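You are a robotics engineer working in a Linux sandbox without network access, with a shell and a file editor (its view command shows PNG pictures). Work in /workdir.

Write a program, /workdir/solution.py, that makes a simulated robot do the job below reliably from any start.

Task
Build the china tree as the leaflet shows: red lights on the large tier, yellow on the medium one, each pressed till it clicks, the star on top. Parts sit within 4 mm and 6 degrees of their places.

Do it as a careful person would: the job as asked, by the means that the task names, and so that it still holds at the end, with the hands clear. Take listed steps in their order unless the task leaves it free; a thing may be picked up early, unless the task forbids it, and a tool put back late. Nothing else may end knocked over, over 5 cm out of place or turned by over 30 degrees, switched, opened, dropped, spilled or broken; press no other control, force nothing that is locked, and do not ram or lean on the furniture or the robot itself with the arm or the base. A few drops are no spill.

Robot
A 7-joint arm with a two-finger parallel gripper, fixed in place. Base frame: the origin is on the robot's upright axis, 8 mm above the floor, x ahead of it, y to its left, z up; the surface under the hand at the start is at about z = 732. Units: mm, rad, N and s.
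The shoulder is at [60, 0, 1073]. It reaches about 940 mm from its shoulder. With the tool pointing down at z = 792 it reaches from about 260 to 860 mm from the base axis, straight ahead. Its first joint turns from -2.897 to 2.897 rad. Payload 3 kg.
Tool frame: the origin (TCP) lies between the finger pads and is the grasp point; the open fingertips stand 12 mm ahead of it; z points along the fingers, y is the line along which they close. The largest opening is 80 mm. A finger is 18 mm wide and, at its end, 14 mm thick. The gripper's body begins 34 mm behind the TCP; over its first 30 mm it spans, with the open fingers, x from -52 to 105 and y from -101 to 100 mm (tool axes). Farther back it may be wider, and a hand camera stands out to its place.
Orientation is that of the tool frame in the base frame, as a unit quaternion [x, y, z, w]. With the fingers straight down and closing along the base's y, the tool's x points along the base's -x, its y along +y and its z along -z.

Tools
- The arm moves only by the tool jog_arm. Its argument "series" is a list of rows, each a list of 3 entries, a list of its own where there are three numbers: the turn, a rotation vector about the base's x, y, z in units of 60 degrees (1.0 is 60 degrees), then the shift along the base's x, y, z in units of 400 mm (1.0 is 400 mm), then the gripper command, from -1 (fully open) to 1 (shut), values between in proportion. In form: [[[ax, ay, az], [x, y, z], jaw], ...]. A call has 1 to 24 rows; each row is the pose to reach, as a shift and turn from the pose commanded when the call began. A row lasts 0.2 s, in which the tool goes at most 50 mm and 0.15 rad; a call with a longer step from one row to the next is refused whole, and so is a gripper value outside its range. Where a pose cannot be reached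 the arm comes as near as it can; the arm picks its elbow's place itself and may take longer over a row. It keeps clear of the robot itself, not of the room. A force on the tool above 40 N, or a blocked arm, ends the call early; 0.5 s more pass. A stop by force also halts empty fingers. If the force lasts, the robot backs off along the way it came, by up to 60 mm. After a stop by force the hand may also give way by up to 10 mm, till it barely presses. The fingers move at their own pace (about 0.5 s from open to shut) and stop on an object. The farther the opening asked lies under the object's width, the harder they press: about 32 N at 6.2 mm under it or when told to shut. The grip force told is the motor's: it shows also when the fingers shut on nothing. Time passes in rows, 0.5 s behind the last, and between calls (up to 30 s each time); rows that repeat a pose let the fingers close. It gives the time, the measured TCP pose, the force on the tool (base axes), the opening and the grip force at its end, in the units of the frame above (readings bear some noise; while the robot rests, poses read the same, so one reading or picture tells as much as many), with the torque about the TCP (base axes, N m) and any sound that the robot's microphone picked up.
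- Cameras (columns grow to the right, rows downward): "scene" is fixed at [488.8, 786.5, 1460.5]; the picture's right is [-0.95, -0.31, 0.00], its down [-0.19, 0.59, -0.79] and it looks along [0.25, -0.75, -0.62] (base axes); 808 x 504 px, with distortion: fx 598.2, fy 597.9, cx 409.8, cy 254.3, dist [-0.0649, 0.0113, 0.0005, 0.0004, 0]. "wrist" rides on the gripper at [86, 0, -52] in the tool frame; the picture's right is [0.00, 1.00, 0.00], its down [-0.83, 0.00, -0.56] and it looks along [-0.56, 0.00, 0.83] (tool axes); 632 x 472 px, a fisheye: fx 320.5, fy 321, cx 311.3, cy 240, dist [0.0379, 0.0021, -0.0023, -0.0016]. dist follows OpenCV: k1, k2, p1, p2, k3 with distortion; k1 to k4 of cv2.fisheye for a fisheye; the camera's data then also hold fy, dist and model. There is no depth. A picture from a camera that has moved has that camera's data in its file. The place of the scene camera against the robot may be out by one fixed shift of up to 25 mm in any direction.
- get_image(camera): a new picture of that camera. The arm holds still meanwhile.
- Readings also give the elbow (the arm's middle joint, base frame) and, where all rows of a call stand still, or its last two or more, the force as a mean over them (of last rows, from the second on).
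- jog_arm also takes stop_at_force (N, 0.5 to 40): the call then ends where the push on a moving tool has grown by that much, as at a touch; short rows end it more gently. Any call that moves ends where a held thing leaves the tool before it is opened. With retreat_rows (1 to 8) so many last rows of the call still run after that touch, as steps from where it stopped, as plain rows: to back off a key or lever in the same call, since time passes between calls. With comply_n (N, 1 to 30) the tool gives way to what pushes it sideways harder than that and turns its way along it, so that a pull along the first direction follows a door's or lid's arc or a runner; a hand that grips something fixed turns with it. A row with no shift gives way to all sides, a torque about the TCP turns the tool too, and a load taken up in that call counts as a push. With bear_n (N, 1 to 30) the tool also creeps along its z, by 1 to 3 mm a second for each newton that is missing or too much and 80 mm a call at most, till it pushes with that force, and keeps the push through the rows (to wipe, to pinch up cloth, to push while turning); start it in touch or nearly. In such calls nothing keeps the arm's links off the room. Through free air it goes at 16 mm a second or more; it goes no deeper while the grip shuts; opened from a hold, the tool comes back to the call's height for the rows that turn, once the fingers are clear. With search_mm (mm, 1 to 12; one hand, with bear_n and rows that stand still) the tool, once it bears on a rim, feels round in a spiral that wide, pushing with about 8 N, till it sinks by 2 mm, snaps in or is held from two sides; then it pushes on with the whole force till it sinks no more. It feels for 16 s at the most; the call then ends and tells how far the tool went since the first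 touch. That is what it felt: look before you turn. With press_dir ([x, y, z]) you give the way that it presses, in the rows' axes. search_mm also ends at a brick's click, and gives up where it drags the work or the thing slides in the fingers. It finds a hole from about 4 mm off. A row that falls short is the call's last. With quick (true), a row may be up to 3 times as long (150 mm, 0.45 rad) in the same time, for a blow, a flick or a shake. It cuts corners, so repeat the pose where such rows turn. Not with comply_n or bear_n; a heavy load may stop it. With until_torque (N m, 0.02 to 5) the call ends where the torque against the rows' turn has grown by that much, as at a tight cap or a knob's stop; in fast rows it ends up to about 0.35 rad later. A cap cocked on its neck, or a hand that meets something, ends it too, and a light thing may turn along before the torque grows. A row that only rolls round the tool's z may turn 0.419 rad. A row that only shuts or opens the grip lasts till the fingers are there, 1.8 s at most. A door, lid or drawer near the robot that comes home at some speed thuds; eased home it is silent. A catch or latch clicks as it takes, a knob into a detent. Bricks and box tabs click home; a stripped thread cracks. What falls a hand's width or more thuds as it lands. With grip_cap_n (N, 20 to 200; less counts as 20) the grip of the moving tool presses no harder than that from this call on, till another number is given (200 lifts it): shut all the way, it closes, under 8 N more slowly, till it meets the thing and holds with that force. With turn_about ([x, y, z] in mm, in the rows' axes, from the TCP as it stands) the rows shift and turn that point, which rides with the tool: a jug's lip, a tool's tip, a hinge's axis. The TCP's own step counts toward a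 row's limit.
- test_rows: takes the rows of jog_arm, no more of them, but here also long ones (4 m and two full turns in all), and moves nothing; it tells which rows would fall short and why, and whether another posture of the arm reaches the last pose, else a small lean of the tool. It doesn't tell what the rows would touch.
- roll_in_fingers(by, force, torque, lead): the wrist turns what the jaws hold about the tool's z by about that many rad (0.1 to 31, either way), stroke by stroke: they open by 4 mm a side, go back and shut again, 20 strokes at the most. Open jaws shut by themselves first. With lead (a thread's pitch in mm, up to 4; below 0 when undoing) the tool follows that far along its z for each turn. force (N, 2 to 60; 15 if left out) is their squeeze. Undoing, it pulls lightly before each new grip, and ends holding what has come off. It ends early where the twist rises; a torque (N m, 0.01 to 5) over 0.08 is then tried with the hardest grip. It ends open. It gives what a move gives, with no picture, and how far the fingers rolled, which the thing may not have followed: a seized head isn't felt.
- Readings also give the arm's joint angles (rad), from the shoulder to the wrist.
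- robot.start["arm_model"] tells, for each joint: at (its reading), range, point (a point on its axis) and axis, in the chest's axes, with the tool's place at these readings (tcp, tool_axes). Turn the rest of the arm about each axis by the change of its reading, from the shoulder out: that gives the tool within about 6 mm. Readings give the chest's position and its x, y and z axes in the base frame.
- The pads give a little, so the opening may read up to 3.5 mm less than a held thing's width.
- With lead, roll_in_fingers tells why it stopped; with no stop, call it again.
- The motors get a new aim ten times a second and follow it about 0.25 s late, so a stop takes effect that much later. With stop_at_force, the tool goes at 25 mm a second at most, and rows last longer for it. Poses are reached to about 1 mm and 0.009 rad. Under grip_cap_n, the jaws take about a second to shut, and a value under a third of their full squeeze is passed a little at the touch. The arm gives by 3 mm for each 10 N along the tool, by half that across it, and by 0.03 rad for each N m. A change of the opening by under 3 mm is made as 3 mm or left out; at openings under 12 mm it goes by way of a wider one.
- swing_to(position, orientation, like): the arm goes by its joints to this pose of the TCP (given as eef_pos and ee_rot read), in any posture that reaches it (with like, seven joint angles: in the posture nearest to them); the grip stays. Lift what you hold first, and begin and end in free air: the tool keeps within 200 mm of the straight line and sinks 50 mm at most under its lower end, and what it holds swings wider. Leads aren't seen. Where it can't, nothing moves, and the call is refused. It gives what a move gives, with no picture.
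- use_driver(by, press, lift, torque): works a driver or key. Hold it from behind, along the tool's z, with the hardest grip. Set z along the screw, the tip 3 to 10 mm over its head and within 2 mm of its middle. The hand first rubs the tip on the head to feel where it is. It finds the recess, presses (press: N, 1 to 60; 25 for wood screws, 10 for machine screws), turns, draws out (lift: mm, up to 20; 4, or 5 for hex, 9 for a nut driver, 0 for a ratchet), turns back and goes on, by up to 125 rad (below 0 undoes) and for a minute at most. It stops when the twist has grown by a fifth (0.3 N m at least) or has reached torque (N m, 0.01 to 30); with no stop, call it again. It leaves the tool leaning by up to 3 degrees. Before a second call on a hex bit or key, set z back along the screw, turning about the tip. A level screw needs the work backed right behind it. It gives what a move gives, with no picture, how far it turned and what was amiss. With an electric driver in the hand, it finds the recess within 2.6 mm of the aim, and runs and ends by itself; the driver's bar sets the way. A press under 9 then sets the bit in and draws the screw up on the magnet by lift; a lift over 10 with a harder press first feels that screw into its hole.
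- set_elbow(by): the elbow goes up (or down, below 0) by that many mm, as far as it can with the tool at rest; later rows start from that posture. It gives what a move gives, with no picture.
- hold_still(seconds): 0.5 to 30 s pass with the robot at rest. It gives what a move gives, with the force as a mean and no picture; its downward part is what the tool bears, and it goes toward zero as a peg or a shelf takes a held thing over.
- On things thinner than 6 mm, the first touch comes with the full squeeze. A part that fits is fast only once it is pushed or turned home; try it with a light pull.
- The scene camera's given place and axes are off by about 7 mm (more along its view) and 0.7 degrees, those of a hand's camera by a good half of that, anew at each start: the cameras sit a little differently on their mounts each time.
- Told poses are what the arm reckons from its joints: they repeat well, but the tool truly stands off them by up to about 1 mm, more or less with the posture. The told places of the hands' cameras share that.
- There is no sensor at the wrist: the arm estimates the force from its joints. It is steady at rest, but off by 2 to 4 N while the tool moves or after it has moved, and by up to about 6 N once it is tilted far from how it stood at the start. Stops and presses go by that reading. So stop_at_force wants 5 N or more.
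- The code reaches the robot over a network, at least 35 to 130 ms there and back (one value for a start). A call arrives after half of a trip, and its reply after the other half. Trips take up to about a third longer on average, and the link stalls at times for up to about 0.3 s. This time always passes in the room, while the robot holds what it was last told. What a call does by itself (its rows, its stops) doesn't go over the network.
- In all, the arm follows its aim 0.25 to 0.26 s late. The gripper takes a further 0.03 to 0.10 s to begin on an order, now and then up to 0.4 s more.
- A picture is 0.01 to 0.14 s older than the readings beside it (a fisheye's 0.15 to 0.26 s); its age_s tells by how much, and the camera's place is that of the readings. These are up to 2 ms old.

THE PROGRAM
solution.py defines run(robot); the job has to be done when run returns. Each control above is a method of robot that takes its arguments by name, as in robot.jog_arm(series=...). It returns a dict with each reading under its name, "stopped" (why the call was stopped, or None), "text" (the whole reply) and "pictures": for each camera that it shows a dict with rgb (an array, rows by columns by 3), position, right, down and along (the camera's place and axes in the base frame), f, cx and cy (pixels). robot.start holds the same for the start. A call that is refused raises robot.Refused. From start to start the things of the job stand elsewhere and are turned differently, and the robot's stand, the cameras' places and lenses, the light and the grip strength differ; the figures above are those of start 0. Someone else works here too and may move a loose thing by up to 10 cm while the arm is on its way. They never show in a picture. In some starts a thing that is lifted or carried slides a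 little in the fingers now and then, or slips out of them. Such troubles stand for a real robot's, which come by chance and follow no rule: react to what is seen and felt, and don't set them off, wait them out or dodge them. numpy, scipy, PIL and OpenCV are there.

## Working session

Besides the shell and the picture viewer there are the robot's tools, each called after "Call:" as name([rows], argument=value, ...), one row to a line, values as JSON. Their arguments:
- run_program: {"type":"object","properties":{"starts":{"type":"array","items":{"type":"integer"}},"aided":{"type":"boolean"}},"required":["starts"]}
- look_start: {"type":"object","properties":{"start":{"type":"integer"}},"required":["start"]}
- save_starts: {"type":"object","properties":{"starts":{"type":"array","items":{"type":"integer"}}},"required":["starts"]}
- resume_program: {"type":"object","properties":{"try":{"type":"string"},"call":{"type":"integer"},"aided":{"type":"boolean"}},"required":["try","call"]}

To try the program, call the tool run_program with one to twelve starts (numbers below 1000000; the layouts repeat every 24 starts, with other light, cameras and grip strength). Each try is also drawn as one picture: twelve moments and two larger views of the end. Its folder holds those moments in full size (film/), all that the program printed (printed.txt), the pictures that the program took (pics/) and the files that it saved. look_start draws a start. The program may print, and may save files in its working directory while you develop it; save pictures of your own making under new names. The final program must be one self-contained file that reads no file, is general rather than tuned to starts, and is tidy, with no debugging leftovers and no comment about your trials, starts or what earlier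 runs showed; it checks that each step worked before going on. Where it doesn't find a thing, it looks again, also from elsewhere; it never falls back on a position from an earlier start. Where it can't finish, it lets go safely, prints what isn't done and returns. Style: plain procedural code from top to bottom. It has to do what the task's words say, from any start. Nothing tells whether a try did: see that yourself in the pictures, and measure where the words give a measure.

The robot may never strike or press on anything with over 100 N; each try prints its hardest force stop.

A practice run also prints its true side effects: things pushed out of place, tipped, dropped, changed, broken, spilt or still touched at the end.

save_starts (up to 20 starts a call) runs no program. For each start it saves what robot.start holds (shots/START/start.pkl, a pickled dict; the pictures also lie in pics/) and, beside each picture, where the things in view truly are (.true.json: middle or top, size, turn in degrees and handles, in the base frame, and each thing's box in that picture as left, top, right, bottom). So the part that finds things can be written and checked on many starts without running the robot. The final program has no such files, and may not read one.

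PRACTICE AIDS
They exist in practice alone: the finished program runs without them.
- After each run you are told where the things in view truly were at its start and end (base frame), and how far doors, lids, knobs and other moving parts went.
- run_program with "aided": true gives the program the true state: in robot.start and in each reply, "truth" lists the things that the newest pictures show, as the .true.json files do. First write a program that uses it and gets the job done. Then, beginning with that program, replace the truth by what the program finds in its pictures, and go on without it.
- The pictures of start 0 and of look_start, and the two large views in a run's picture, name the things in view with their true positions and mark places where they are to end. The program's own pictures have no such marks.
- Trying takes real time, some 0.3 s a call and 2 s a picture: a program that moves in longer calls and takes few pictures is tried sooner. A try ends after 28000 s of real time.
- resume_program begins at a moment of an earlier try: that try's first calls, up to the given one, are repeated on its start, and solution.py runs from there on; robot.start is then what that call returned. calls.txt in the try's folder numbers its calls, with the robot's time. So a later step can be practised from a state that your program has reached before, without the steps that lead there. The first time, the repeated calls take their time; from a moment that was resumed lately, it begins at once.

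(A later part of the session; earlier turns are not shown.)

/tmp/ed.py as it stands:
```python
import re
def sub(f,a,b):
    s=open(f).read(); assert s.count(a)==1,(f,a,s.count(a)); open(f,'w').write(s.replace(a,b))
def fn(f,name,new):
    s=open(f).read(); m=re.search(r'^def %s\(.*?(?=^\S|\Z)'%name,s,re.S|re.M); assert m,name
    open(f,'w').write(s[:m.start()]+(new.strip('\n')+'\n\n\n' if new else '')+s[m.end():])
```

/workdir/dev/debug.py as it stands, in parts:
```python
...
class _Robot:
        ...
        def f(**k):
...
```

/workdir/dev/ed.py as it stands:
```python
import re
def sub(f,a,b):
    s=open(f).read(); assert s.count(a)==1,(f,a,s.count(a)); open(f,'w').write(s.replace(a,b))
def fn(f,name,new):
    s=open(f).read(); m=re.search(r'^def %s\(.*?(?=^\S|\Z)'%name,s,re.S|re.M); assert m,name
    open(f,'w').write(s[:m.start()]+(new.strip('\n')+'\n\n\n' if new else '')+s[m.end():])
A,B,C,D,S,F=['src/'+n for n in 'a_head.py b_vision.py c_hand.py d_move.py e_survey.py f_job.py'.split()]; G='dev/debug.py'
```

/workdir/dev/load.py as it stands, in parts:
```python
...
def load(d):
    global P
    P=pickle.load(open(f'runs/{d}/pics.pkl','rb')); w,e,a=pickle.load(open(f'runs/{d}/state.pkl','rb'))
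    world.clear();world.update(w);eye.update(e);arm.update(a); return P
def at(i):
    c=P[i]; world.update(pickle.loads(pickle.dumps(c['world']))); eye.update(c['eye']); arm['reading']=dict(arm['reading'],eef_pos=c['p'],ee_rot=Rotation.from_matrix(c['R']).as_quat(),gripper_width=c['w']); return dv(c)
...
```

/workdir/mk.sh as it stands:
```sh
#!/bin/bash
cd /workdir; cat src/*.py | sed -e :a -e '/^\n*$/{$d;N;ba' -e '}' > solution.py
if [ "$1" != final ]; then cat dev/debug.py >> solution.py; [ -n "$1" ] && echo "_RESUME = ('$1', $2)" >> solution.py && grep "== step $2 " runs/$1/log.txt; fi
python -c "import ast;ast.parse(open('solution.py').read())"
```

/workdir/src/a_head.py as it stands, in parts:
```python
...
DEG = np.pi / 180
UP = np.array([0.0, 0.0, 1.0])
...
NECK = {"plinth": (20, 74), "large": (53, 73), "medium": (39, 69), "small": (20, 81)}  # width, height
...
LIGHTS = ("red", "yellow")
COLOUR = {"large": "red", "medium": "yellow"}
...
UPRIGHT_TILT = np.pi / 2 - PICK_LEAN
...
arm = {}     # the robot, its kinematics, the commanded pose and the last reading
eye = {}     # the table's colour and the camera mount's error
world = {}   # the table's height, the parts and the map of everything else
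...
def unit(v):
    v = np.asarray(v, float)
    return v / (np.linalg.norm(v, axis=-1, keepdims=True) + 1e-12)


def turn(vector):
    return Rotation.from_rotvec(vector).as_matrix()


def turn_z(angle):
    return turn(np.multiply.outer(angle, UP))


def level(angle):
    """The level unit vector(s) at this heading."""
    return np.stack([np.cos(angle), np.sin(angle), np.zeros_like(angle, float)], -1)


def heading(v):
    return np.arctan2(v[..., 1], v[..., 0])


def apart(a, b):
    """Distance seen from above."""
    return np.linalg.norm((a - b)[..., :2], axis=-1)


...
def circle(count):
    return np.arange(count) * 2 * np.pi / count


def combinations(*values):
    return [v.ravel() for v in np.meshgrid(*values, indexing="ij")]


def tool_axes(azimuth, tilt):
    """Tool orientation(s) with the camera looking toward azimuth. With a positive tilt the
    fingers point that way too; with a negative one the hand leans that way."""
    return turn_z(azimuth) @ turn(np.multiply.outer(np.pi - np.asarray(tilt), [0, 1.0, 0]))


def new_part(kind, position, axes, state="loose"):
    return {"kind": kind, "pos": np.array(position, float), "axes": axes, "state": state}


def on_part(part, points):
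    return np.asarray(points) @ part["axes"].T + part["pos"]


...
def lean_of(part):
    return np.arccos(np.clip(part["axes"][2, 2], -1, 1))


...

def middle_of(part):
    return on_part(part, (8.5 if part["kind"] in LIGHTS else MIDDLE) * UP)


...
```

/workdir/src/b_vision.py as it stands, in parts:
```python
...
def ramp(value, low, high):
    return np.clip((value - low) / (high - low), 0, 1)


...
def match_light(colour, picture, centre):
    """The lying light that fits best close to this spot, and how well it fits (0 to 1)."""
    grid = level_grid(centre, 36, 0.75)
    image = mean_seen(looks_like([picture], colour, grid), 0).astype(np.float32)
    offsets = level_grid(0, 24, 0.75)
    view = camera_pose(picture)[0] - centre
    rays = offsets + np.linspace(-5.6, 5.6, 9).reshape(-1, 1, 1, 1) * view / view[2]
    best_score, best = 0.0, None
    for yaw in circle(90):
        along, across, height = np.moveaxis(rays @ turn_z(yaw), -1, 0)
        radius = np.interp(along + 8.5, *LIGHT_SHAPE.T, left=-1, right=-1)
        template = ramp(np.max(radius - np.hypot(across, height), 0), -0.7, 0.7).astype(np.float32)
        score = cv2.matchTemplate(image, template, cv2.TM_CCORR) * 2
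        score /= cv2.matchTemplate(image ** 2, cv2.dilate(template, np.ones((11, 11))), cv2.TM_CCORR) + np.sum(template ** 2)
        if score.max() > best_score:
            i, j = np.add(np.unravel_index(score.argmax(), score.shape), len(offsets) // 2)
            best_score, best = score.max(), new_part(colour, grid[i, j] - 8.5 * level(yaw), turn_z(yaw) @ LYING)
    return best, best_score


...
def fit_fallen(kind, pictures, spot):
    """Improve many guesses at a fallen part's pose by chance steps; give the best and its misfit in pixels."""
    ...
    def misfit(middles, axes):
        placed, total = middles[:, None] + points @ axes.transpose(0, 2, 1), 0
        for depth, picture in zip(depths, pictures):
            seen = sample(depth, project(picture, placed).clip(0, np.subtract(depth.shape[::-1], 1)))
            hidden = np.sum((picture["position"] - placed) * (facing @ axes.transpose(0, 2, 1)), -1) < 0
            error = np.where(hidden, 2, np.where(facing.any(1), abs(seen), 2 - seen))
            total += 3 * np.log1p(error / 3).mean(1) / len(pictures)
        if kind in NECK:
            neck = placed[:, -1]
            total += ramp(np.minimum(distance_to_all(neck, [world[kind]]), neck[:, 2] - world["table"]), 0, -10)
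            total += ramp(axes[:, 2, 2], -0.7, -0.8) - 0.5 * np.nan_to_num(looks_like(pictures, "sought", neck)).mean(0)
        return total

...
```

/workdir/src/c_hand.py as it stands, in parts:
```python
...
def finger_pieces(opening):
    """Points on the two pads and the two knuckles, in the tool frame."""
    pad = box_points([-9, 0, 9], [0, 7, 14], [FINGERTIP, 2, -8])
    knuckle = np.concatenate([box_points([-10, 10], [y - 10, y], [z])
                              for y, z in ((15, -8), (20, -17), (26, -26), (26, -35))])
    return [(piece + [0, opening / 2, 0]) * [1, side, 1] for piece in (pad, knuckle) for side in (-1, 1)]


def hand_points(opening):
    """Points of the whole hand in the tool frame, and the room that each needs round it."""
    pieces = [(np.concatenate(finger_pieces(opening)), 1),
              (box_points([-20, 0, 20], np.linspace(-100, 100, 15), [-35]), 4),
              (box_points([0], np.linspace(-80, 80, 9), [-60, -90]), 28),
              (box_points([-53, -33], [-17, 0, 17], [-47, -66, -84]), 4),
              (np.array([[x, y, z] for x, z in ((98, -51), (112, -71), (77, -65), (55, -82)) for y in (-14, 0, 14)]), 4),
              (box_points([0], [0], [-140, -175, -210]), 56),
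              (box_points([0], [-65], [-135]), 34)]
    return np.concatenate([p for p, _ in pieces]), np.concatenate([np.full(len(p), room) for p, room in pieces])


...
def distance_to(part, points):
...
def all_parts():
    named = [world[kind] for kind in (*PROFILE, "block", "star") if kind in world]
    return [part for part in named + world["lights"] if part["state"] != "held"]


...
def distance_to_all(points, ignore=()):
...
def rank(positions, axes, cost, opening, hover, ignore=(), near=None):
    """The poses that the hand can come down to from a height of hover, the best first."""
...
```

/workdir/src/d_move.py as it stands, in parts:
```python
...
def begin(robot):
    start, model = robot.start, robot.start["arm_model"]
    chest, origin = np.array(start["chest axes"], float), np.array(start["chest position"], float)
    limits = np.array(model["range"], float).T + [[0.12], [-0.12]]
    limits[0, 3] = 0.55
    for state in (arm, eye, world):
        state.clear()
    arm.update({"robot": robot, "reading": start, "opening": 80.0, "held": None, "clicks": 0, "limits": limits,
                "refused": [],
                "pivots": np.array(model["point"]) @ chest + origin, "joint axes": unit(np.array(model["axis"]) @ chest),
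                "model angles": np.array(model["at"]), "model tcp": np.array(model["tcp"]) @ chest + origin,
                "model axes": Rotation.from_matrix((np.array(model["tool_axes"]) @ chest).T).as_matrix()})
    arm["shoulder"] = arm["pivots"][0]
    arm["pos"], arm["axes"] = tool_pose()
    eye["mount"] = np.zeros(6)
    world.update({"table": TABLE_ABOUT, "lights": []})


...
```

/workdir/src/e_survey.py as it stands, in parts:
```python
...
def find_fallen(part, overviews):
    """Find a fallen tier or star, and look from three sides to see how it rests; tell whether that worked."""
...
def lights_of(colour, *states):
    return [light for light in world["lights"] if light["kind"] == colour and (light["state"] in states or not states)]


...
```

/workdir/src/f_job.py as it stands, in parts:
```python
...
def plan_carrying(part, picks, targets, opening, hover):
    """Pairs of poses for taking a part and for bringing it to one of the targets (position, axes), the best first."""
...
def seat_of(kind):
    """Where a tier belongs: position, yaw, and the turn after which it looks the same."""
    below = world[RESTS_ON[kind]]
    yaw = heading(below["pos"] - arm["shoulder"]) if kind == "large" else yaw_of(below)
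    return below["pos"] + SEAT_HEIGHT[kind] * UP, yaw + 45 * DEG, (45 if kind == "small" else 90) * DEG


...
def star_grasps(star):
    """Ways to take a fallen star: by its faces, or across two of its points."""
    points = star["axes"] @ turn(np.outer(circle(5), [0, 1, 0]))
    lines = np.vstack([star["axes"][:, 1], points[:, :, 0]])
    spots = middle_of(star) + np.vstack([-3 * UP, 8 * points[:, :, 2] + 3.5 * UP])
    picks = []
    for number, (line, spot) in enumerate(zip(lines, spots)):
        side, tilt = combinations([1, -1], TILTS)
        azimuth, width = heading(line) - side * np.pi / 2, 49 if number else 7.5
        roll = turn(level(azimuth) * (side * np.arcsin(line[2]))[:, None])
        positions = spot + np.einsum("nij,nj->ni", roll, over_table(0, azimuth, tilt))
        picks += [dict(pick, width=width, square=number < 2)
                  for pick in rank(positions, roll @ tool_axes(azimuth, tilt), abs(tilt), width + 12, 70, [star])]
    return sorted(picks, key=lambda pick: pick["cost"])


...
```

View /workdir/v/s.png

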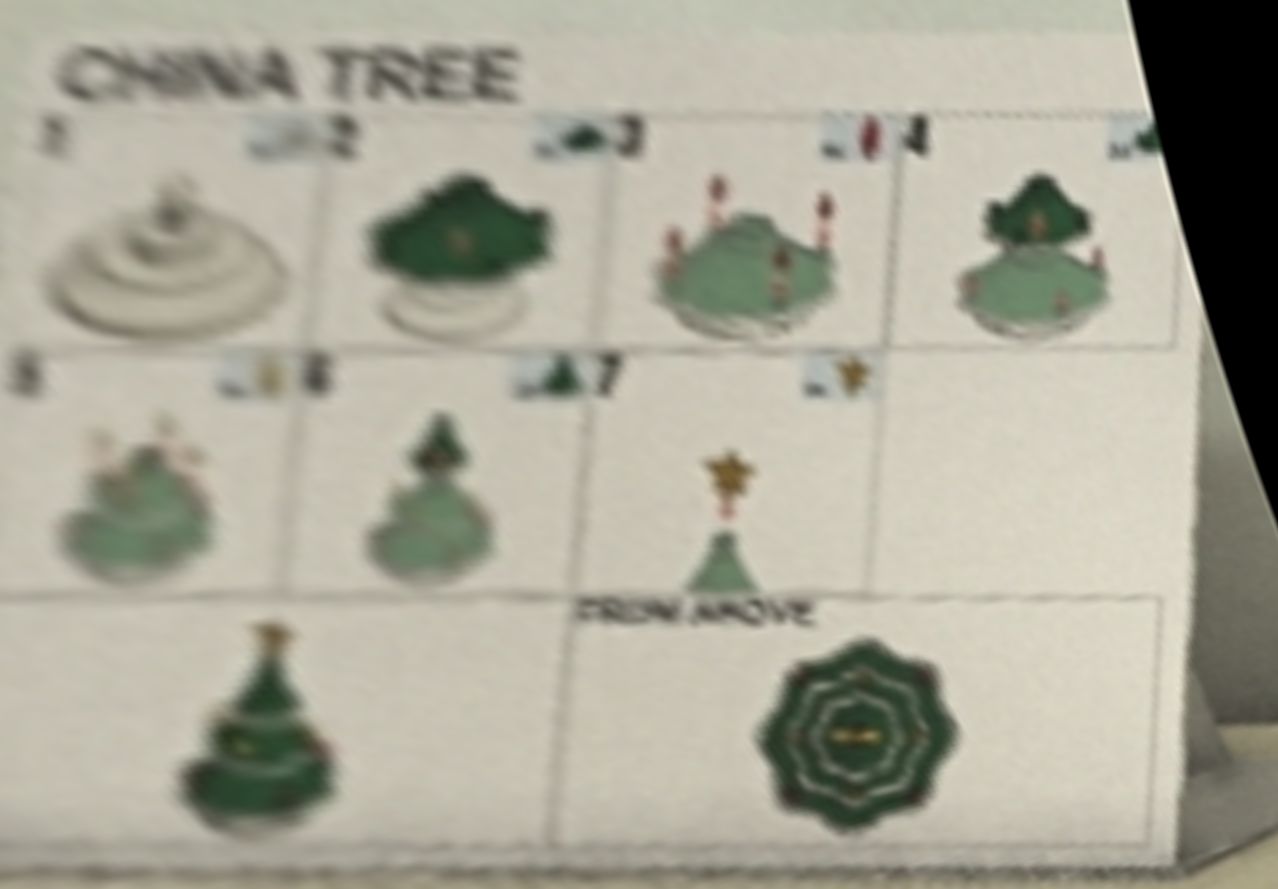

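```bash
cd /workdir && grep -n -e 'force on' -e 'blocked' runs/044_start42/log.txt | sed 's/  */ /g' | cut -c1-200; for s in 26 33 42 45 46 28 39; do grep -n -i -e '4[0-9]\(\.[0-9]\)\? N' runs/044_start$s/calls.txt | cut -c1-200 | head -3; done; head -5 runs/044_start42/calls.txt; ./lg 044_start46 525 560
```

```text
415: 605 * snap stopped in row 8: the force on [453.7, 241.0, 898.7] [-0.6, -0.2, 1.4] 79.9 med870/0 yel866/0 yel866/0 yel867/1
1 5.7 s swing_to
2 6.7 s hold_still
3 6.8 s get_image
4 8.5 s swing_to
5 9.6 s hold_still
 527 measure large@[691.9 162.2 766. ]/59.1/0.2 -> 0.15 q0.89 true[ 0.1 1. -0. ] y-166.0 t0
 530 measure medium@[456.3 306.5 731.9]/36.6/0.1 -> 1.66 q0.84 true[-0.3 0.5 0.1] y-53.0 t0
 532 feel_down 800.87 0 -> -0.27 
 533 grasp medium@[456.3 306.5 731.9]/36.6/0.1 [456.3 306.5 800.9] 59 39 -> True 
 536 ~~ in hand jog_arm medium [0.5 0.5 6.6] -72.0 0 39.1
 538 fit medium@[691.5 162.2 856.7]/17.9/0.2 q0.66 true[0.6 0.8 0.3] y-72.0 t0 
 540 feel_down 898.46 12 9 2.00 -> 0.04 
 540 peck [692.3 162.1 898.5] 20.00 -> None 
 545 measure medium@[692.6 162.1 823.5]/14.3/0.2 -> 0.34 q0.81 true[0.5 0.9 0.5] y-75.0 t0
 545 is_seated medium -> True 
 545 press_home yellow@[752.9 177.6 847.8]/-22.5/0.2 medium@[692.6 162.1 823.5]/14.3/0.2
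 548 measure medium@[692.4 162. 824. ]/14.3/0.1 -> 0.25 q0.85 true[ 0.6 0.9 -0. ] y-75.0 t0
 550 feel_down 892.86 4 -> 0.84 
 551 * None [707.0, 165.4, 893.2] [2.3, -2.1, 15.8] 79.7 med861/0 yel863/8 yel863/1 yel862/0
 552 * None [709.8, 166.3, 891.9] [1.9, -1.3, 18.5] 79.8 med862/2 yel861/6 yel864/1 yel864/2
 553 * None [707.2, 165.7, 893.1] [2.7, -1.7, 13.5] 79.5 med861/0 yel862/4 yel863/1 yel862/0
 554 * snap [708.9, 165.9, 889.7] [-2.2, -2.0, 24.8] 79.9 med861/0 yel857/3 yel863/1 yel863/1
 556 press_home yellow@[676.9 222.5 847.9]/-23.6/0.1 medium@[692.4 162. 824. ]/14.3/0.1
 560 measure medium@[692.8 162.3 823.9]/14.1/0.3 -> 0.65 q0.86 true[-0.6 0.6 0.1] y-76.0 t0
```

```bash
cd /workdir && ./lg 043_start8 0 140 find_loose | cut -c1-170 | head -40; tail -n 3 runs/043_start8/solution.py
```

```text
 0 == step 4 the small tier
 0 is_seated small -> False 
 0 seat_tier small@[781.2 470.6 736.9]/35.0/0.0
 3 measure medium@[462.1 637.9 828. ]/57.8/0.3 -> 0.33 q0.88 true[-0.2 0.3 1. ] y-32.0 t0
 6 measure small@[777.3 472.7 736.5]/38.4/0.4 -> 5.58 q1.00 true[-0.5 0.2 0.5] y129.0 t0
 8 feel_down 819.84 0 -> -0.54 
 9 grasp small@[777.3 472.7 736.5]/38.4/0.4 [777.3 472.7 819.8] 40 20 -> True 
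 9 FORCED medium [-22, 0, 95] 0
 13 ~~ in hand jog_arm small [-179.8 -227.9 126.7] -107.0 114 80.0
 16 !! seat_tier small@[781.2 470.6 736.9]/35.0/0.0 Trouble('the small part slipped out of the fingers')
 16 survey 
 48 fit_fallen small <3> [217.2 672.6 781.9] -> small@[255.6 669.4 759.4]/173.4/99.2 0.84085274 true[-1.4 -1.2 10.3] y-107.0 t114
 48 find_fallen small@[450.2 619.5 993.2]/60.2/0.2 <6> -> True 
 48 is_seated small -> False 
 48 seat_tier small@[255.6 669.4 759.4]/173.4/99.2
 52 feel_down 752.04 0 -> 21.16 
 53 grasp small@[255.6 669.4 759.4]/173.4/99.2 [177.6 678.4 752. ] 40 20 -> False 
 53 !! seat_tier small@[255.6 669.4 759.4]/173.4/99.2 Trouble('the small part cannot be taken')
 53 survey 
 81 fit_fallen small <3> [217.2 672.6 781.9] -> small@[255.7 669.4 758.3]/173.1/99.1 0.8216884 true[-0.5 -1.4 11.3] y-107.0 t114
 81 find_fallen small@[255.6 669.4 759.4]/173.4/99.2 <6> -> True 
 81 is_seated small -> False 
 81 seat_tier small@[255.7 669.4 758.3]/173.1/99.1
 86 feel_down 752.94 0 -> 19.66 
 87 grasp small@[255.7 669.4 758.3]/173.1/99.1 [177.8 678.9 752.9] 40 20 -> False 
 87 !! seat_tier small@[255.7 669.4 758.3]/173.1/99.1 Trouble('the small part cannot be taken')
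 87 survey 
 115 fit_fallen small <3> [217.2 672.6 781.9] -> small@[257. 668.9 758.7]/172.8/99.4 0.821306 true[-0.9 -1. 11.1] y-108.0 t114
 115 find_fallen small@[255.7 669.4 758.3]/173.1/99.1 <6> -> True 
 115 is_seated small -> False 
 115 seat_tier small@[257. 668.9 758.7]/172.8/99.4
 119 feel_down 752.96 0 -> 19.94 
 120 grasp small@[257. 668.9 758.7]/172.8/99.4 [179.2 678.7 753. ] 40 20 -> False 
 120 !! seat_tier small@[257. 668.9 758.7]/172.8/99.4 Trouble('the small part cannot be taken')
 120 survey 
    return r
_RESUME = ('034_start8', 4)
_SLIPS=[('small','medium',[-22,0,95],0)]
```

```bash
cd /workdir && python - <<'E'
exec(open('dev/ed.py').read())
sub(B,'''        placed, total = middles[:, None] + points @ axes.transpose(0, 2, 1), 0
''','''        placed = middles[:, None] + points @ axes.transpose(0, 2, 1)
        total = ramp(placed[..., 2].min(1) - world["table"], 0, -40)
''')
sub(B,'''            total += ramp(np.minimum(distance_to_all(neck, [world[kind]]), neck[:, 2] - world["table"]), 0, -10)
''','''            total += ramp(distance_to_all(neck, [world[kind]]), 0, -10)
''')
E
grep -B8 fit_fallen runs/043_start8/log.txt | grep -e pic -e fit_f | head -12 | cut -c1-100
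cat > /tmp/ff.py <<'E'
exec(open('dev/load.py').read())
import re
for r in sys.argv[1:]:
    load(r); L=open(f'runs/{r}/log.txt').read().split('\n'); pics=[]; n=0
    for l in L:
        m=re.search(r' pic (\d+)',l)
        if m: pics.append(int(m[1]))
        m=re.search(r'fit_fallen (\w+) <(\d)> \[(.*?)\] -> (.*)',l)
        if m and n<3:
            n+=1; ps=[at(i) for i in pics[-int(m[2]):]]; f,mis=fit_fallen(m[1],ps,np.array(m[3].split(),float))
            T=[t for t in P[pics[-1]]['truth'] if m[1] in t['name']][0]
            print(r,m[1],f['pos'],round(lean_of(f)/DEG,1),round(mis,2),T['centre']-on_part(f,{'large':39,'medium':37,'small':42,'star':20.5}[m[1]]*UP),T['tilt'],'| was',m[4][-52:])
E
python /tmp/ff.py 043_start8 042_start8 041_start8 040_start8 038_start8 037_start3 044_start33
```

```text
  39  pic 7
  42   pic 8
  45   pic 9
  48   pic 10
  48   fit_fallen small <3> [217.2 672.6 781.9] -> small@[255.6 669.4 759.4]/173.4/99.2 0.84085274 t
  72  pic 16
  75   pic 17
  78   pic 18
  81   pic 19
  81   fit_fallen small <3> [217.2 672.6 781.9] -> small@[255.7 669.4 758.3]/173.1/99.1 0.8216884 tr
 106  pic 25
 109   pic 26
043_start8 small [250.81 668.87 781.3 ] 113.6 0.9 [ 0.41 -0.47 -1.5 ] 114 | was .4/99.2 0.84085274 true[-1.4 -1.2 10.3] y-107.0 t114
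043_start8 small [251.06 668.23 780.78] 113.5 0.89 [ 1.12 -0.39 -1.07] 114 | was 3.1/99.1 0.8216884 true[-0.5 -1.4 11.3] y-107.0 t114
043_start8 small [251.92 667.77 780.58] 113.2 0.88 [ 1.25 -0.56 -1.04] 114 | was 72.8/99.4 0.821306 true[-0.9 -1.  11.1] y-108.0 t114
042_start8 small [297.5  505.09 780.27] 112.7 0.84 [-1.27  1.08 -1.04] 114 | was 18.8/112.6 0.8323206 true[-1.4  1.  -1. ] y63.0 t114
042_start8 small [297.79 505.63 780.16] 112.7 0.8 [-1.46  0.84 -0.93] 114 | was 18.8/112.9 0.8048785 true[-1.4  0.8 -0.9] y63.0 t114
042_start8 small [297.42 505.24 779.53] 112.4 0.86 [-1.25  1.04 -0.5 ] 114 | was 18.2/112.5 0.8668629 true[-1.3  1.1 -0.8] y63.0 t114
041_start8 small [319.78 416.35 779.19] 112.1 0.79 [-1.05  1.11 -0.41] 114 | was .3]/-23.1/108.0 0.76 true[ 2.7 -0.   7.7] y56.0 t114
041_start8 small [320.19 417.56 780.14] 112.5 0.78 [-1.29 -0.   -1.08] 114 | was .9]/-22.8/108.9 0.73 true[ 2.5 -0.3  6.7] y56.0 t114
041_start8 small [319.83 416.56 779.39] 112.4 0.78 [-0.96  1.   -0.38] 114 | was 768.3]/-23.1/107.7 0.75 true[2.4 0.3 7.5] y56.0 t114
040_start8 small [460.67 638.44 881.17] 0.8 0.46 [-0.12  0.32  1.84] 0 | was .3 881.5]/125.6/1.3 0.82 true[0.1 0.1 1.5] y126.0 t0
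040_start8 small [435.92 612.73 840.01] 24.8 0.75 [-1.79 -8.16 33.85] 54 | was ]/64.2/118.5 1.05 true[-21.5 -44.6  44. ] y130.0 t54
040_start8 small [448.09 630.86 854.5 ] 37.4 0.76 [ -7.99 -18.85  24.15] 54 | was ]/64.6/125.4 0.86 true[-23.6 -47.9  38. ] y130.0 t54
044_start33 star [655.75  98.75 750.84] 92.0 0.31 [0.38 1.01 0.86] 92 | was /146.7/92.4 0.30672896 true[0.4 1.  0.8] y-123.0 t92
```

```bash
cd /workdir && ./mk.sh 034_start8 4 && echo "_SLIPS=[('small','medium',[-22,0,95],0)]" >> solution.py
```

```text
 537 == step 4 the small tier
```

Call:
resume_program(try="034_start8", call=537, aided=true)

```text
start 8: the program ran to its end; ended at 1131 s after 191 calls; force stops 0; side effects: none; picture: runs/045_start8/film.png
truly, at the start (base frame, mm): china tree plinth middle [482.0, 673.0, 780.0], turned 37.0 degrees; large tree tier middle [179.0, 794.0, 776.0], turned 143.0 degrees; medium tree tier middle [625.0, 558.0, 774.0], turned -38.0 degrees; small tree tier middle [777.0, 473.0, 779.0], turned 129.0 degrees; tree star middle [615.0, 374.0, 777.0], turned -38.0 degrees; red tree light middle [330.0, 632.0, 743.0], turned 106.0 degrees; red tree light middle [300.0, 471.0, 743.0], turned 174.0 degrees; red tree light middle [237.0, 557.0, 743.0], turned 25.0 degrees; red tree light middle [353.0, 548.0, 743.0], turned 144.0 degrees; yellow tree light middle [385.0, 491.0, 743.0], turned 19.0 degrees; yellow tree light middle [425.0, 242.0, 743.0], turned -61.0 degrees; yellow tree light middle [529.0, 317.0, 743.0], turned 137.0 degrees; yellow tree light middle [354.0, 400.0, 743.0], turned -100.0 degrees
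truly, at the end (base frame, mm): china tree plinth middle [461.0, 637.0, 780.0], turned 37.0 degrees; large tree tier middle [462.0, 638.0, 810.0], turned 148.0 degrees; medium tree tier middle [462.0, 637.0, 866.0], turned -31.0 degrees; small tree tier middle [186.0, 590.0, 763.0], turned -152.0 degrees; tree star middle [615.0, 374.0, 777.0], turned -38.0 degrees; red tree light middle [442.0, 725.0, 804.0], turned 157.0 degrees; red tree light middle [375.0, 618.0, 804.0], turned 177.0 degrees; red tree light middle [481.0, 551.0, 804.0], turned -107.0 degrees; yellow tree light middle [409.0, 669.0, 862.0], turned 155.0 degrees; yellow tree light middle [429.0, 583.0, 862.0], turned -47.0 degrees; drilled teak block middle [551.0, 424.0, 747.0], turned -38.0 degrees
the small tier: the small part slipped out of the fingers
the small tier: the small part cannot be taken
the small tier: the small part cannot be taken
the small tier: the small part cannot be taken
the small tier: the small part cannot be taken
the small tier: the small part cannot be taken
Not done: the small tier, the star
```

```bash
cd /workdir && awk '$1>=48 && $1<=90' runs/045_start8/log.txt | grep -v -e ' pic ' -e find_l | sed 's/  */ /g' | cut -c1-170 | grep -v -e 'travel pose.* 108[0-9]' | head -30; sed -n 586,592p runs/045_start8/calls.txt
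```

```text
 48 fit_fallen small <3> [182.2 597.6 761.9] -> small@[163.8 618.3 779.1]/-56.7/112.2 0.88 true[-1.1 0.2 -0.2] y-156.0 t114
 48 find_fallen small@[450.7 619.9 992.5]/59.8/0.2 <6> -> True 
 48 is_seated small -> False 
 48 seat_tier small@[163.8 618.3 779.1]/-56.7/112.2
 50 travel pose[203.2 558.1 754.1] q[ 1.3 0.5 0. 2.1 0.1 0.6 -1. ] c12.6 -> None 
 53 feel_down 754.14 0 -> 17.86 
 54 grasp small@[163.8 618.3 779.1]/-56.7/112.2 [203.2 558.1 754.1] 40 20 -> False 
 54 !! seat_tier small@[163.8 618.3 779.1]/-56.7/112.2 Trouble('the small part cannot be taken')
 54 put_away 
 54 survey 
 74 travel pose[182.2 597.6 875.8] q[ 1.4 0.4 0. 2. -0. 0.7 1.4] c3.7 -> None 
 77 travel pose[182.2 597.6 875.8] q[ 1.4 0.4 0. 2. -0. 0.7 -0.7] c2.9 -> None 
 80 travel pose[182.2 597.6 875.8] q[ 1.4 0.4 0. 2. -0. 0.7 -2.8] c2.9 -> None 
 82 fit_fallen small <3> [182.2 597.6 761.9] -> small@[162.5 618.2 779. ]/-55.6/112.1 0.88 true[-0.5 0.9 -0.3] y-156.0 t114
 82 find_fallen small@[163.8 618.3 779.1]/-56.7/112.2 <6> -> True 
 82 is_seated small -> False 
 82 seat_tier small@[162.5 618.2 779. ]/-55.6/112.1
 84 travel pose[203.2 558.7 754.8] q[ 1.3 0.5 -0. 2.2 -0.1 0.4 -0.7] c13.3 -> None 
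 87 feel_down 754.82 0 -> 17.68 
 88 grasp small@[162.5 618.2 779. ]/-55.6/112.1 [203.2 558.7 754.8] 40 20 -> False 
 88 !! seat_tier small@[162.5 618.2 779. ]/-55.6/112.1 Trouble('the small part cannot be taken')
 88 put_away 
 88 survey 
586 873.7 s swing_to
587 874.7 s jog_arm
588 875.7 s jog_arm
589 878.5 s jog_arm
590 879.7 s jog_arm
591 881.1 s jog_arm
592 882.1 s jog_arm
```

```bash
cd /workdir && python - <<'E'
exec(open('dev/ed.py').read())
fn(F,'neck_grasps','''
def neck_grasps(part):
    """Ways to take the plinth or a tier by its neck: from above, or from the side if it lies."""
    width, height = NECK[part["kind"]]
    tilts = np.arange(-40, 17, 8) if lean_of(part) < 60 * DEG else np.arange(-90, 91, 6)
    azimuth, tilt = combinations(circle(24), tilts * DEG)
    if lean_of(part) > 10 * DEG:
        azimuth += heading(part["axes"][2])
    axes = part["axes"] @ tool_axes(azimuth, tilt)
    positions = on_part(part, np.outer(height + 5 * abs(tilt) * np.cos(tilt), UP))
    lowest = (np.concatenate(finger_pieces(width + 20)) @ axes[:, 2].T).min(0)
    raised = np.maximum(world["table"] + 1.5 - lowest - positions[:, 2], 0)
    cost = 4 * abs(tilt) + 4 * np.maximum(tilt, 0) + raised
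    picks = rank(positions + np.outer(raised, UP), axes, cost, width + 20, 70, [part])
    return [pick for pick in picks if raised[pick["index"]] < 9]
''')
E
cat > /tmp/t.py <<'E'
exec(open('dev/load.py').read())
load('045_start8'); p=world['small']; print(p['pos'],lean_of(p)/DEG)
up=new_part('small',[0,0,0],np.eye(3))
local,room=hand_points(40)
for t in range(-114,115,12):
    ax=tool_axes(0.,t*DEG); print(t,(distance_to(up,(81+5*abs(t*DEG)*np.cos(t*DEG))*UP+local@ax.T)-room)[room>1].min().round(1),end='; ')
picks=neck_grasps(p); print(len(picks))
for k in picks: print(k['pos'],k['axes'][:,2],k['cost'].round(1),np.arccos(-k['axes'][:,2]@p['axes'][:,2])/DEG)
position,yaw,period=seat_of('small'); targets=[(position,turn_z(a)) for a in yaw+np.arange(0,6.28,period)]
for a,b in plan_carrying(p,picks,targets,40,70): print(a['axes'][:,2],a['cost'],b['axes'][:,2],b['cost'],b['joints'])
E
python /tmp/t.py
```

```text
[162.21 618.99 778.72] 112.0102898712007
-114 -22.4; -102 -6.0; -90 9.9; -78 20.7; -66 22.1; -54 22.9; -42 25.1; -30 26.8; -18 28.0; -6 28.0; 6 28.0; 18 28.0; 30 26.8; 42 25.1; 54 22.9; 66 22.1; 78 17.0; 90 -2.0; 102 -19.6; 114 -38.9; 9
[207.49 559.08 753.18] [-0.23  0.3  -0.93] 12.0 90.0
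[207.92 558.51 753.49] [-0.28  0.37 -0.88] 12.3 84.00000000000001
[208.28 558.03 753.63] [-0.34  0.45 -0.83] 12.4 77.99999999999999
[208.96 557.14 753.06] [-0.48  0.63 -0.62] 16.3 60.00000000000001
[208.8  557.35 753.42] [-0.43  0.57 -0.69] 17.3 66.00000000000004
[208.58 557.64 753.61] [-0.39  0.51 -0.77] 18.1 72.00000000000001
[208.28 558.03 753.63] [-0.34  0.45 -0.83] 18.6 78.00000000000001
[207.92 558.51 753.49] [-0.28  0.37 -0.88] 18.9 84.00000000000003
[207.49 559.08 753.18] [-0.23  0.3  -0.93] 18.9 90.00000000000003
[-0.23  0.3  -0.93] 11.977413891539692 [-0.57  0.82 -0.  ] 1.4603542693580915 [0.68 0.74 0.08 1.48 1.61 1.43 0.92]
[-0.34  0.45 -0.83] 12.37185036044468 [-0.56  0.8  -0.21] 1.283448400674559 [0.71 0.68 0.07 1.48 1.44 1.3  1.01]
[-0.28  0.37 -0.88] 12.304451269111814 [-0.57  0.82 -0.1 ] 1.3728353793410557 [0.7  0.71 0.07 1.48 1.53 1.37 0.96]
[-0.48  0.63 -0.62] 16.27398040381294 [-0.49  0.71 -0.5 ] 1.0947245398809788 [ 0.77  0.62  0.06  1.47  1.15  1.14 -1.94]
[-0.43  0.57 -0.69] 17.292088381765804 [-0.52  0.75 -0.41] 1.1344120314597892 [ 0.75  0.64  0.06  1.48  1.25  1.19 -2.01]
[-0.39  0.51 -0.77] 18.079902984406335 [-0.54  0.78 -0.31] 1.1680378805147968 [ 0.73  0.66  0.07  1.48  1.35  1.24 -2.08]
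[-0.34  0.45 -0.83] 18.61121716015515 [-0.56  0.8  -0.21] 1.3392035880752695 [ 0.71  0.68  0.07  1.48  1.44  1.3  -2.13]
[-0.28  0.37 -0.88] 18.892536604631083 [-0.57  0.82 -0.1 ] 3.255351735393118 [ 0.7   0.71  0.07  1.48  1.53  1.37 -2.18]
[-0.23  0.3  -0.93] 18.916647862953464 [-0.57  0.82  0.  ] 5.620209961880435 [ 0.68  0.74  0.08  1.48  1.61  1.43 -2.22]
```

```bash
cd /workdir && python - <<'E'
exec(open('dev/ed.py').read())
sub(F,'''np.arange(-90, 91, 6)
    azimuth, tilt = combinations(circle(24), tilts * DEG)
    if lean_of(part) > 10 * DEG:
        azimuth += heading(part["axes"][2])
''','''np.arange(-90, 79, 6)
    azimuth, tilt = combinations(heading(UP @ part["axes"]) + circle(24), tilts * DEG)
''')
E
./mk.sh 034_start8 4 && echo "_SLIPS=[('small','medium',[-22,0,95],0)]" >> solution.py
```

```text
 537 == step 4 the small tier
```

Call:
resume_program(try="034_start8", call=537, aided=true)

```text
start 8: the program ran to its end; ended at 931 s after 87 calls; force stops 0; side effects: none; picture: runs/046_start8/film.png
truly, at the start (base frame, mm): china tree plinth middle [482.0, 673.0, 780.0], turned 37.0 degrees; large tree tier middle [179.0, 794.0, 776.0], turned 143.0 degrees; medium tree tier middle [625.0, 558.0, 774.0], turned -38.0 degrees; small tree tier middle [777.0, 473.0, 779.0], turned 129.0 degrees; tree star middle [615.0, 374.0, 777.0], turned -38.0 degrees; red tree light middle [330.0, 632.0, 743.0], turned 106.0 degrees; red tree light middle [300.0, 471.0, 743.0], turned 174.0 degrees; red tree light middle [237.0, 557.0, 743.0], turned 25.0 degrees; red tree light middle [353.0, 548.0, 743.0], turned 144.0 degrees; yellow tree light middle [385.0, 491.0, 743.0], turned 19.0 degrees; yellow tree light middle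 [425.0, 242.0, 743.0], turned -61.0 degrees; yellow tree light middle [529.0, 317.0, 743.0], turned 137.0 degrees; yellow tree light middle [354.0, 400.0, 743.0], turned -100.0 degrees
truly, at the end (base frame, mm): china tree plinth middle [461.0, 637.0, 780.0], turned 37.0 degrees; large tree tier middle [462.0, 638.0, 810.0], turned 148.0 degrees; medium tree tier middle [462.0, 639.0, 866.0], turned -32.0 degrees; small tree tier middle [463.0, 638.0, 925.0], turned -77.0 degrees; tree star middle [463.0, 638.0, 987.0], turned -32.0 degrees; red tree light middle [442.0, 725.0, 804.0], turned 157.0 degrees; red tree light middle [375.0, 618.0, 804.0], turned 177.0 degrees; red tree light middle [481.0, 551.0, 804.0], turned -107.0 degrees; red tree light middle [548.0, 658.0, 804.0], turned 42.0 degrees; yellow tree light middle [410.0, 672.0, 862.0], turned 155.0 degrees; yellow tree light middle [495.0, 692.0, 862.0], turned 103.0 degrees; yellow tree light middle [515.0, 606.0, 862.0], turned -16.0 degrees; yellow tree light middle [429.0, 586.0, 862.0], turned -49.0 degrees
the small tier: the small part slipped out of the fingers
The tree is built.
```

```bash
cd /workdir && ./mk.sh final && wc solution.py && awk 'length>120 {print FILENAME": "FNR": "$0}' src/*.py; python -m pyflakes solution.py 2>&1 | head; python - <<'E'
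import re,ast
s=open('/workdir/solution.py').read()
t=ast.parse(s)
names=[n.name for n in t.body if isinstance(n,ast.FunctionDef)]+[x.id for n in t.body if isinstance(n,ast.Assign) for x in n.targets]
print([n for n in names if len(re.findall(r'\b%s\b'%n,s))<2])
E
```

```text
 1738 10138 83728 solution.py
src/b_vision.py: 229:         score /= cv2.matchTemplate(image ** 2, cv2.dilate(template, np.ones((11, 11))), cv2.TM_CCORR) + np.sum(template ** 2)
src/b_vision.py: 257:     """The picture with the colour of a tier or the star as the sought one, and the other parts of that colour hidden."""
src/b_vision.py: 283:     """Points of a tier or the star, from its middle. Those on its colour's border face one way; the others lie inside."""
src/b_vision.py: 285:         corners = box_points([0], [-3, 3], [12, STAR_RADIUS - 7, STAR_RADIUS - 2]) @ turn(np.outer(circle(5), [0, 1, 0]))
src/c_hand.py: 21:               (np.array([[x, y, z] for x, z in ((98, -51), (112, -71), (77, -65), (55, -82)) for y in (-14, 0, 14)]), 4),
src/c_hand.py: 179:     return [{"pos": positions[i], "axes": axes[i], "hover": hover, "joints": above[i], "cost": cost[i], "index": index[i]}
src/d_move.py: 12:                 "pivots": np.array(model["point"]) @ chest + origin, "joint axes": unit(np.array(model["axis"]) @ chest),
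src/e_survey.py: 40:             elif kind not in world or apart(part["pos"], world[kind]["pos"]) > 8 or world[kind]["pos"][2] > part["pos"][2] + 8:
src/e_survey.py: 57:             nearest = min(apart(middle_of(light), middle_of(other)) for other in (*lying, *world["lights"], world["star"]))
src/e_survey.py: 104:     return [light for light in world["lights"] if light["state"] in ("started", "fitted") and light["holder"] == tier["kind"]]
src/e_survey.py: 235:         missing += [part["kind"] for part in all_parts() if part["state"] == "fallen" and not find_fallen(part, pictures)]
src/e_survey.py: 243:     if not eye["mount"].any() or any(kind not in LIGHTS and world.get(kind, {}).get("state") != "loose" for kind in missing):
src/f_job.py: 73:     return tier["state"] == "fitted" and np.linalg.norm(tier["pos"] - position) < 3.5 and lean_of(tier) < 3 * DEG and in_line
src/f_job.py: 294:     picks = rank(light["pos"] + 16.5 * UP - 7 * level(circle(24)), tool_axes(circle(24), UPRIGHT_TILT), 0, 22, 70, [light])
src/f_job.py: 340:         poses.setdefault(socket[pose["index"]], dict(pose, socket=socket[pose["index"]], azimuth=azimuth[pose["index"]]))
src/f_job.py: 368:     """Push a held light down from a socket's mouth in small steps, unless it stands on the rim; tell how deep it goes."""
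src/f_job.py: 413:     """Bear on the tier's ledge with one finger, and rock the hand so that the other presses the light till it clicks."""
src/f_job.py: 448:     lights = lights_of(colour, "standing") or list(filter(leaning_grasp, loose)) or list(filter(ways_to_take, loose)) or loose
python3.13: No module named pyflakes
['run']
```

```bash
cd /workdir && python - <<'E'
exec(open('dev/ed.py').read())
sub(B,'''        score = cv2.matchTemplate(image, template, cv2.TM_CCORR) * 2
        score /= cv2.matchTemplate(image ** 2, cv2.dilate(template, np.ones((11, 11))), cv2.TM_CCORR) + np.sum(template ** 2)
''','''        nearby = cv2.matchTemplate(image ** 2, cv2.dilate(template, np.ones((11, 11))), cv2.TM_CCORR)
        score = 2 * cv2.matchTemplate(image, template, cv2.TM_CCORR) / (nearby + np.sum(template ** 2))
''')
sub(B,'The picture with the colour of a tier or the star as the sought one, and the other parts of that colour hidden.','Mark the colour of a tier or the star as the sought one, and hide the other parts of that colour.')
sub(B,"Points of a tier or the star, from its middle. Those on its colour's border face one way; the others lie inside.","Points of a tier or the star, from its middle, and the way that those on the border of its colour face.")
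sub(B,"@ turn(np.outer(circle(5), [0, 1, 0]))\n        points = np.concatenate([*corners","@ star_turns()\n        points = np.concatenate([*corners")
sub(F,'star["axes"] @ turn(np.outer(circle(5), [0, 1, 0]))','star["axes"] @ star_turns()')
sub(A,'def middle_of(part):','''def star_turns():
    """The turns that take the star's top point to each of its five points."""
    return turn(np.outer(circle(5), [0, 1, 0]))


def middle_of(part):''')
sub(C,'''    pieces = [(np.concatenate(finger_pieces(opening)), 1),''','''    camera = np.array([[x, y, z] for x, z in ((98, -51), (112, -71), (77, -65), (55, -82)) for y in (-14, 0, 14)])
    pieces = [(np.concatenate(finger_pieces(opening)), 1),''')
sub(C,'''(np.array([[x, y, z] for x, z in ((98, -51), (112, -71), (77, -65), (55, -82)) for y in (-14, 0, 14)]), 4),''','(camera, 4),')
sub(C,'''"cost": cost[i], "index": index[i]}
            for i''','''"cost": cost[i],
             "index": index[i]} for i''')
sub(D,'''    arm.update({"robot": robot, "reading": start, "opening": 80.0, "held": None, "clicks": 0, "limits": limits,
                "refused": [],
                "pivots": np.array(model["point"]) @ chest + origin, "joint axes": unit(np.array(model["axis"]) @ chest),
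                "model angles": np.array(model["at"]), "model tcp": np.array(model["tcp"]) @ chest + origin,
''','''    arm.update({"robot": robot, "reading": start, "opening": 80.0, "held": None, "clicks": 0, "refused": [],
                "limits": limits,
                "pivots": np.array(model["point"]) @ chest + origin,
                "joint axes": unit(np.array(model["axis"]) @ chest),
                "model angles": np.array(model["at"]),
                "model tcp": np.array(model["tcp"]) @ chest + origin,
''')
sub(S,'''            elif kind not in world or apart(part["pos"], world[kind]["pos"]) > 8 or world[kind]["pos"][2] > part["pos"][2] + 8:''','''            elif kind not in world or np.linalg.norm(part["pos"] - world[kind]["pos"]) > 8:''')
sub(S,'''            nearest = min(apart(middle_of(light), middle_of(other)) for other in (*lying, *world["lights"], world["star"]))
''','''            others = [*lying, *world["lights"], world["star"]]
            nearest = min(apart(middle_of(light), middle_of(other)) for other in others)
''')
sub(S,'''    return [light for light in world["lights"] if light["state"] in ("started", "fitted") and light["holder"] == tier["kind"]]''','''    return lights_of(COLOUR.get(tier["kind"]), "started", "fitted")''')
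sub(S,'''        missing += [part["kind"] for part in all_parts() if part["state"] == "fallen" and not find_fallen(part, pictures)]
''','''        fallen = [part for part in all_parts() if part["state"] == "fallen"]
        missing += [part["kind"] for part in fallen if not find_fallen(part, pictures)]
''')
sub(S,'''    if not eye["mount"].any() or any(kind not in LIGHTS and world.get(kind, {}).get("state") != "loose" for kind in missing):
''','''    lost = [kind for kind in missing if kind not in LIGHTS and world.get(kind, {}).get("state") != "loose"]
    if lost or not eye["mount"].any():
''')
sub(F,'''    return tier["state"] == "fitted" and np.linalg.norm(tier["pos"] - position) < 3.5 and lean_of(tier) < 3 * DEG and in_line
''','''    in_place = np.linalg.norm(tier["pos"] - position) < 3.5 and lean_of(tier) < 3 * DEG
    return tier["state"] == "fitted" and in_place and in_line
''')
sub(F,'''    picks = rank(light["pos"] + 16.5 * UP - 7 * level(circle(24)), tool_axes(circle(24), UPRIGHT_TILT), 0, 22, 70, [light])
''','''    azimuth = circle(24)
    picks = rank(light["pos"] + 16.5 * UP - 7 * level(azimuth), tool_axes(azimuth, UPRIGHT_TILT), 0, 22, 70, [light])
''')
sub(F,'''        poses.setdefault(socket[pose["index"]], dict(pose, socket=socket[pose["index"]], azimuth=azimuth[pose["index"]]))
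''','''        pose.update(socket=socket[pose["index"]], azimuth=azimuth[pose["index"]])
        poses.setdefault(pose["socket"], pose)
''')
sub(F,"Push a held light down from a socket's mouth in small steps, unless it stands on the rim; tell how deep it goes.","Push a held light into a socket in small steps, unless it stands on the rim; tell how deep it goes.")
sub(F,"Bear on the tier's ledge with one finger, and rock the hand so that the other presses the light till it clicks.","Bear on the tier's ledge with one finger, and rock the hand till the other clicks the light home.")
sub(F,'''    lights = lights_of(colour, "standing") or list(filter(leaning_grasp, loose)) or list(filter(ways_to_take, loose)) or loose
''','''    lights = (lights_of(colour, "standing") or list(filter(leaning_grasp, loose))
              or list(filter(ways_to_take, loose)) or loose)
''')
E
awk 'length>120' src/*.py; ./mk.sh; cat > chk <<'E'
#!/bin/bash
# chk NNN : short report of each start of a run
for d in /workdir/runs/$1_*; do echo "== $(basename $d) snaps $(grep -c snap $d/log.txt) presses $(grep -c '^ *[0-9]* *press_home' $d/log.txt) seats $(grep -c '^ *[0-9]* *seat_tier' $d/log.txt)"; grep -e '!!' -e '~~' -e Traceback $d/log.txt | sed 's/  */ /g; s/pose\[.*\] c[0-9.]*//' | cut -c1-130 | head -n ${2:-6}; done
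E
chmod +x chk
```

```text
(no output)
```

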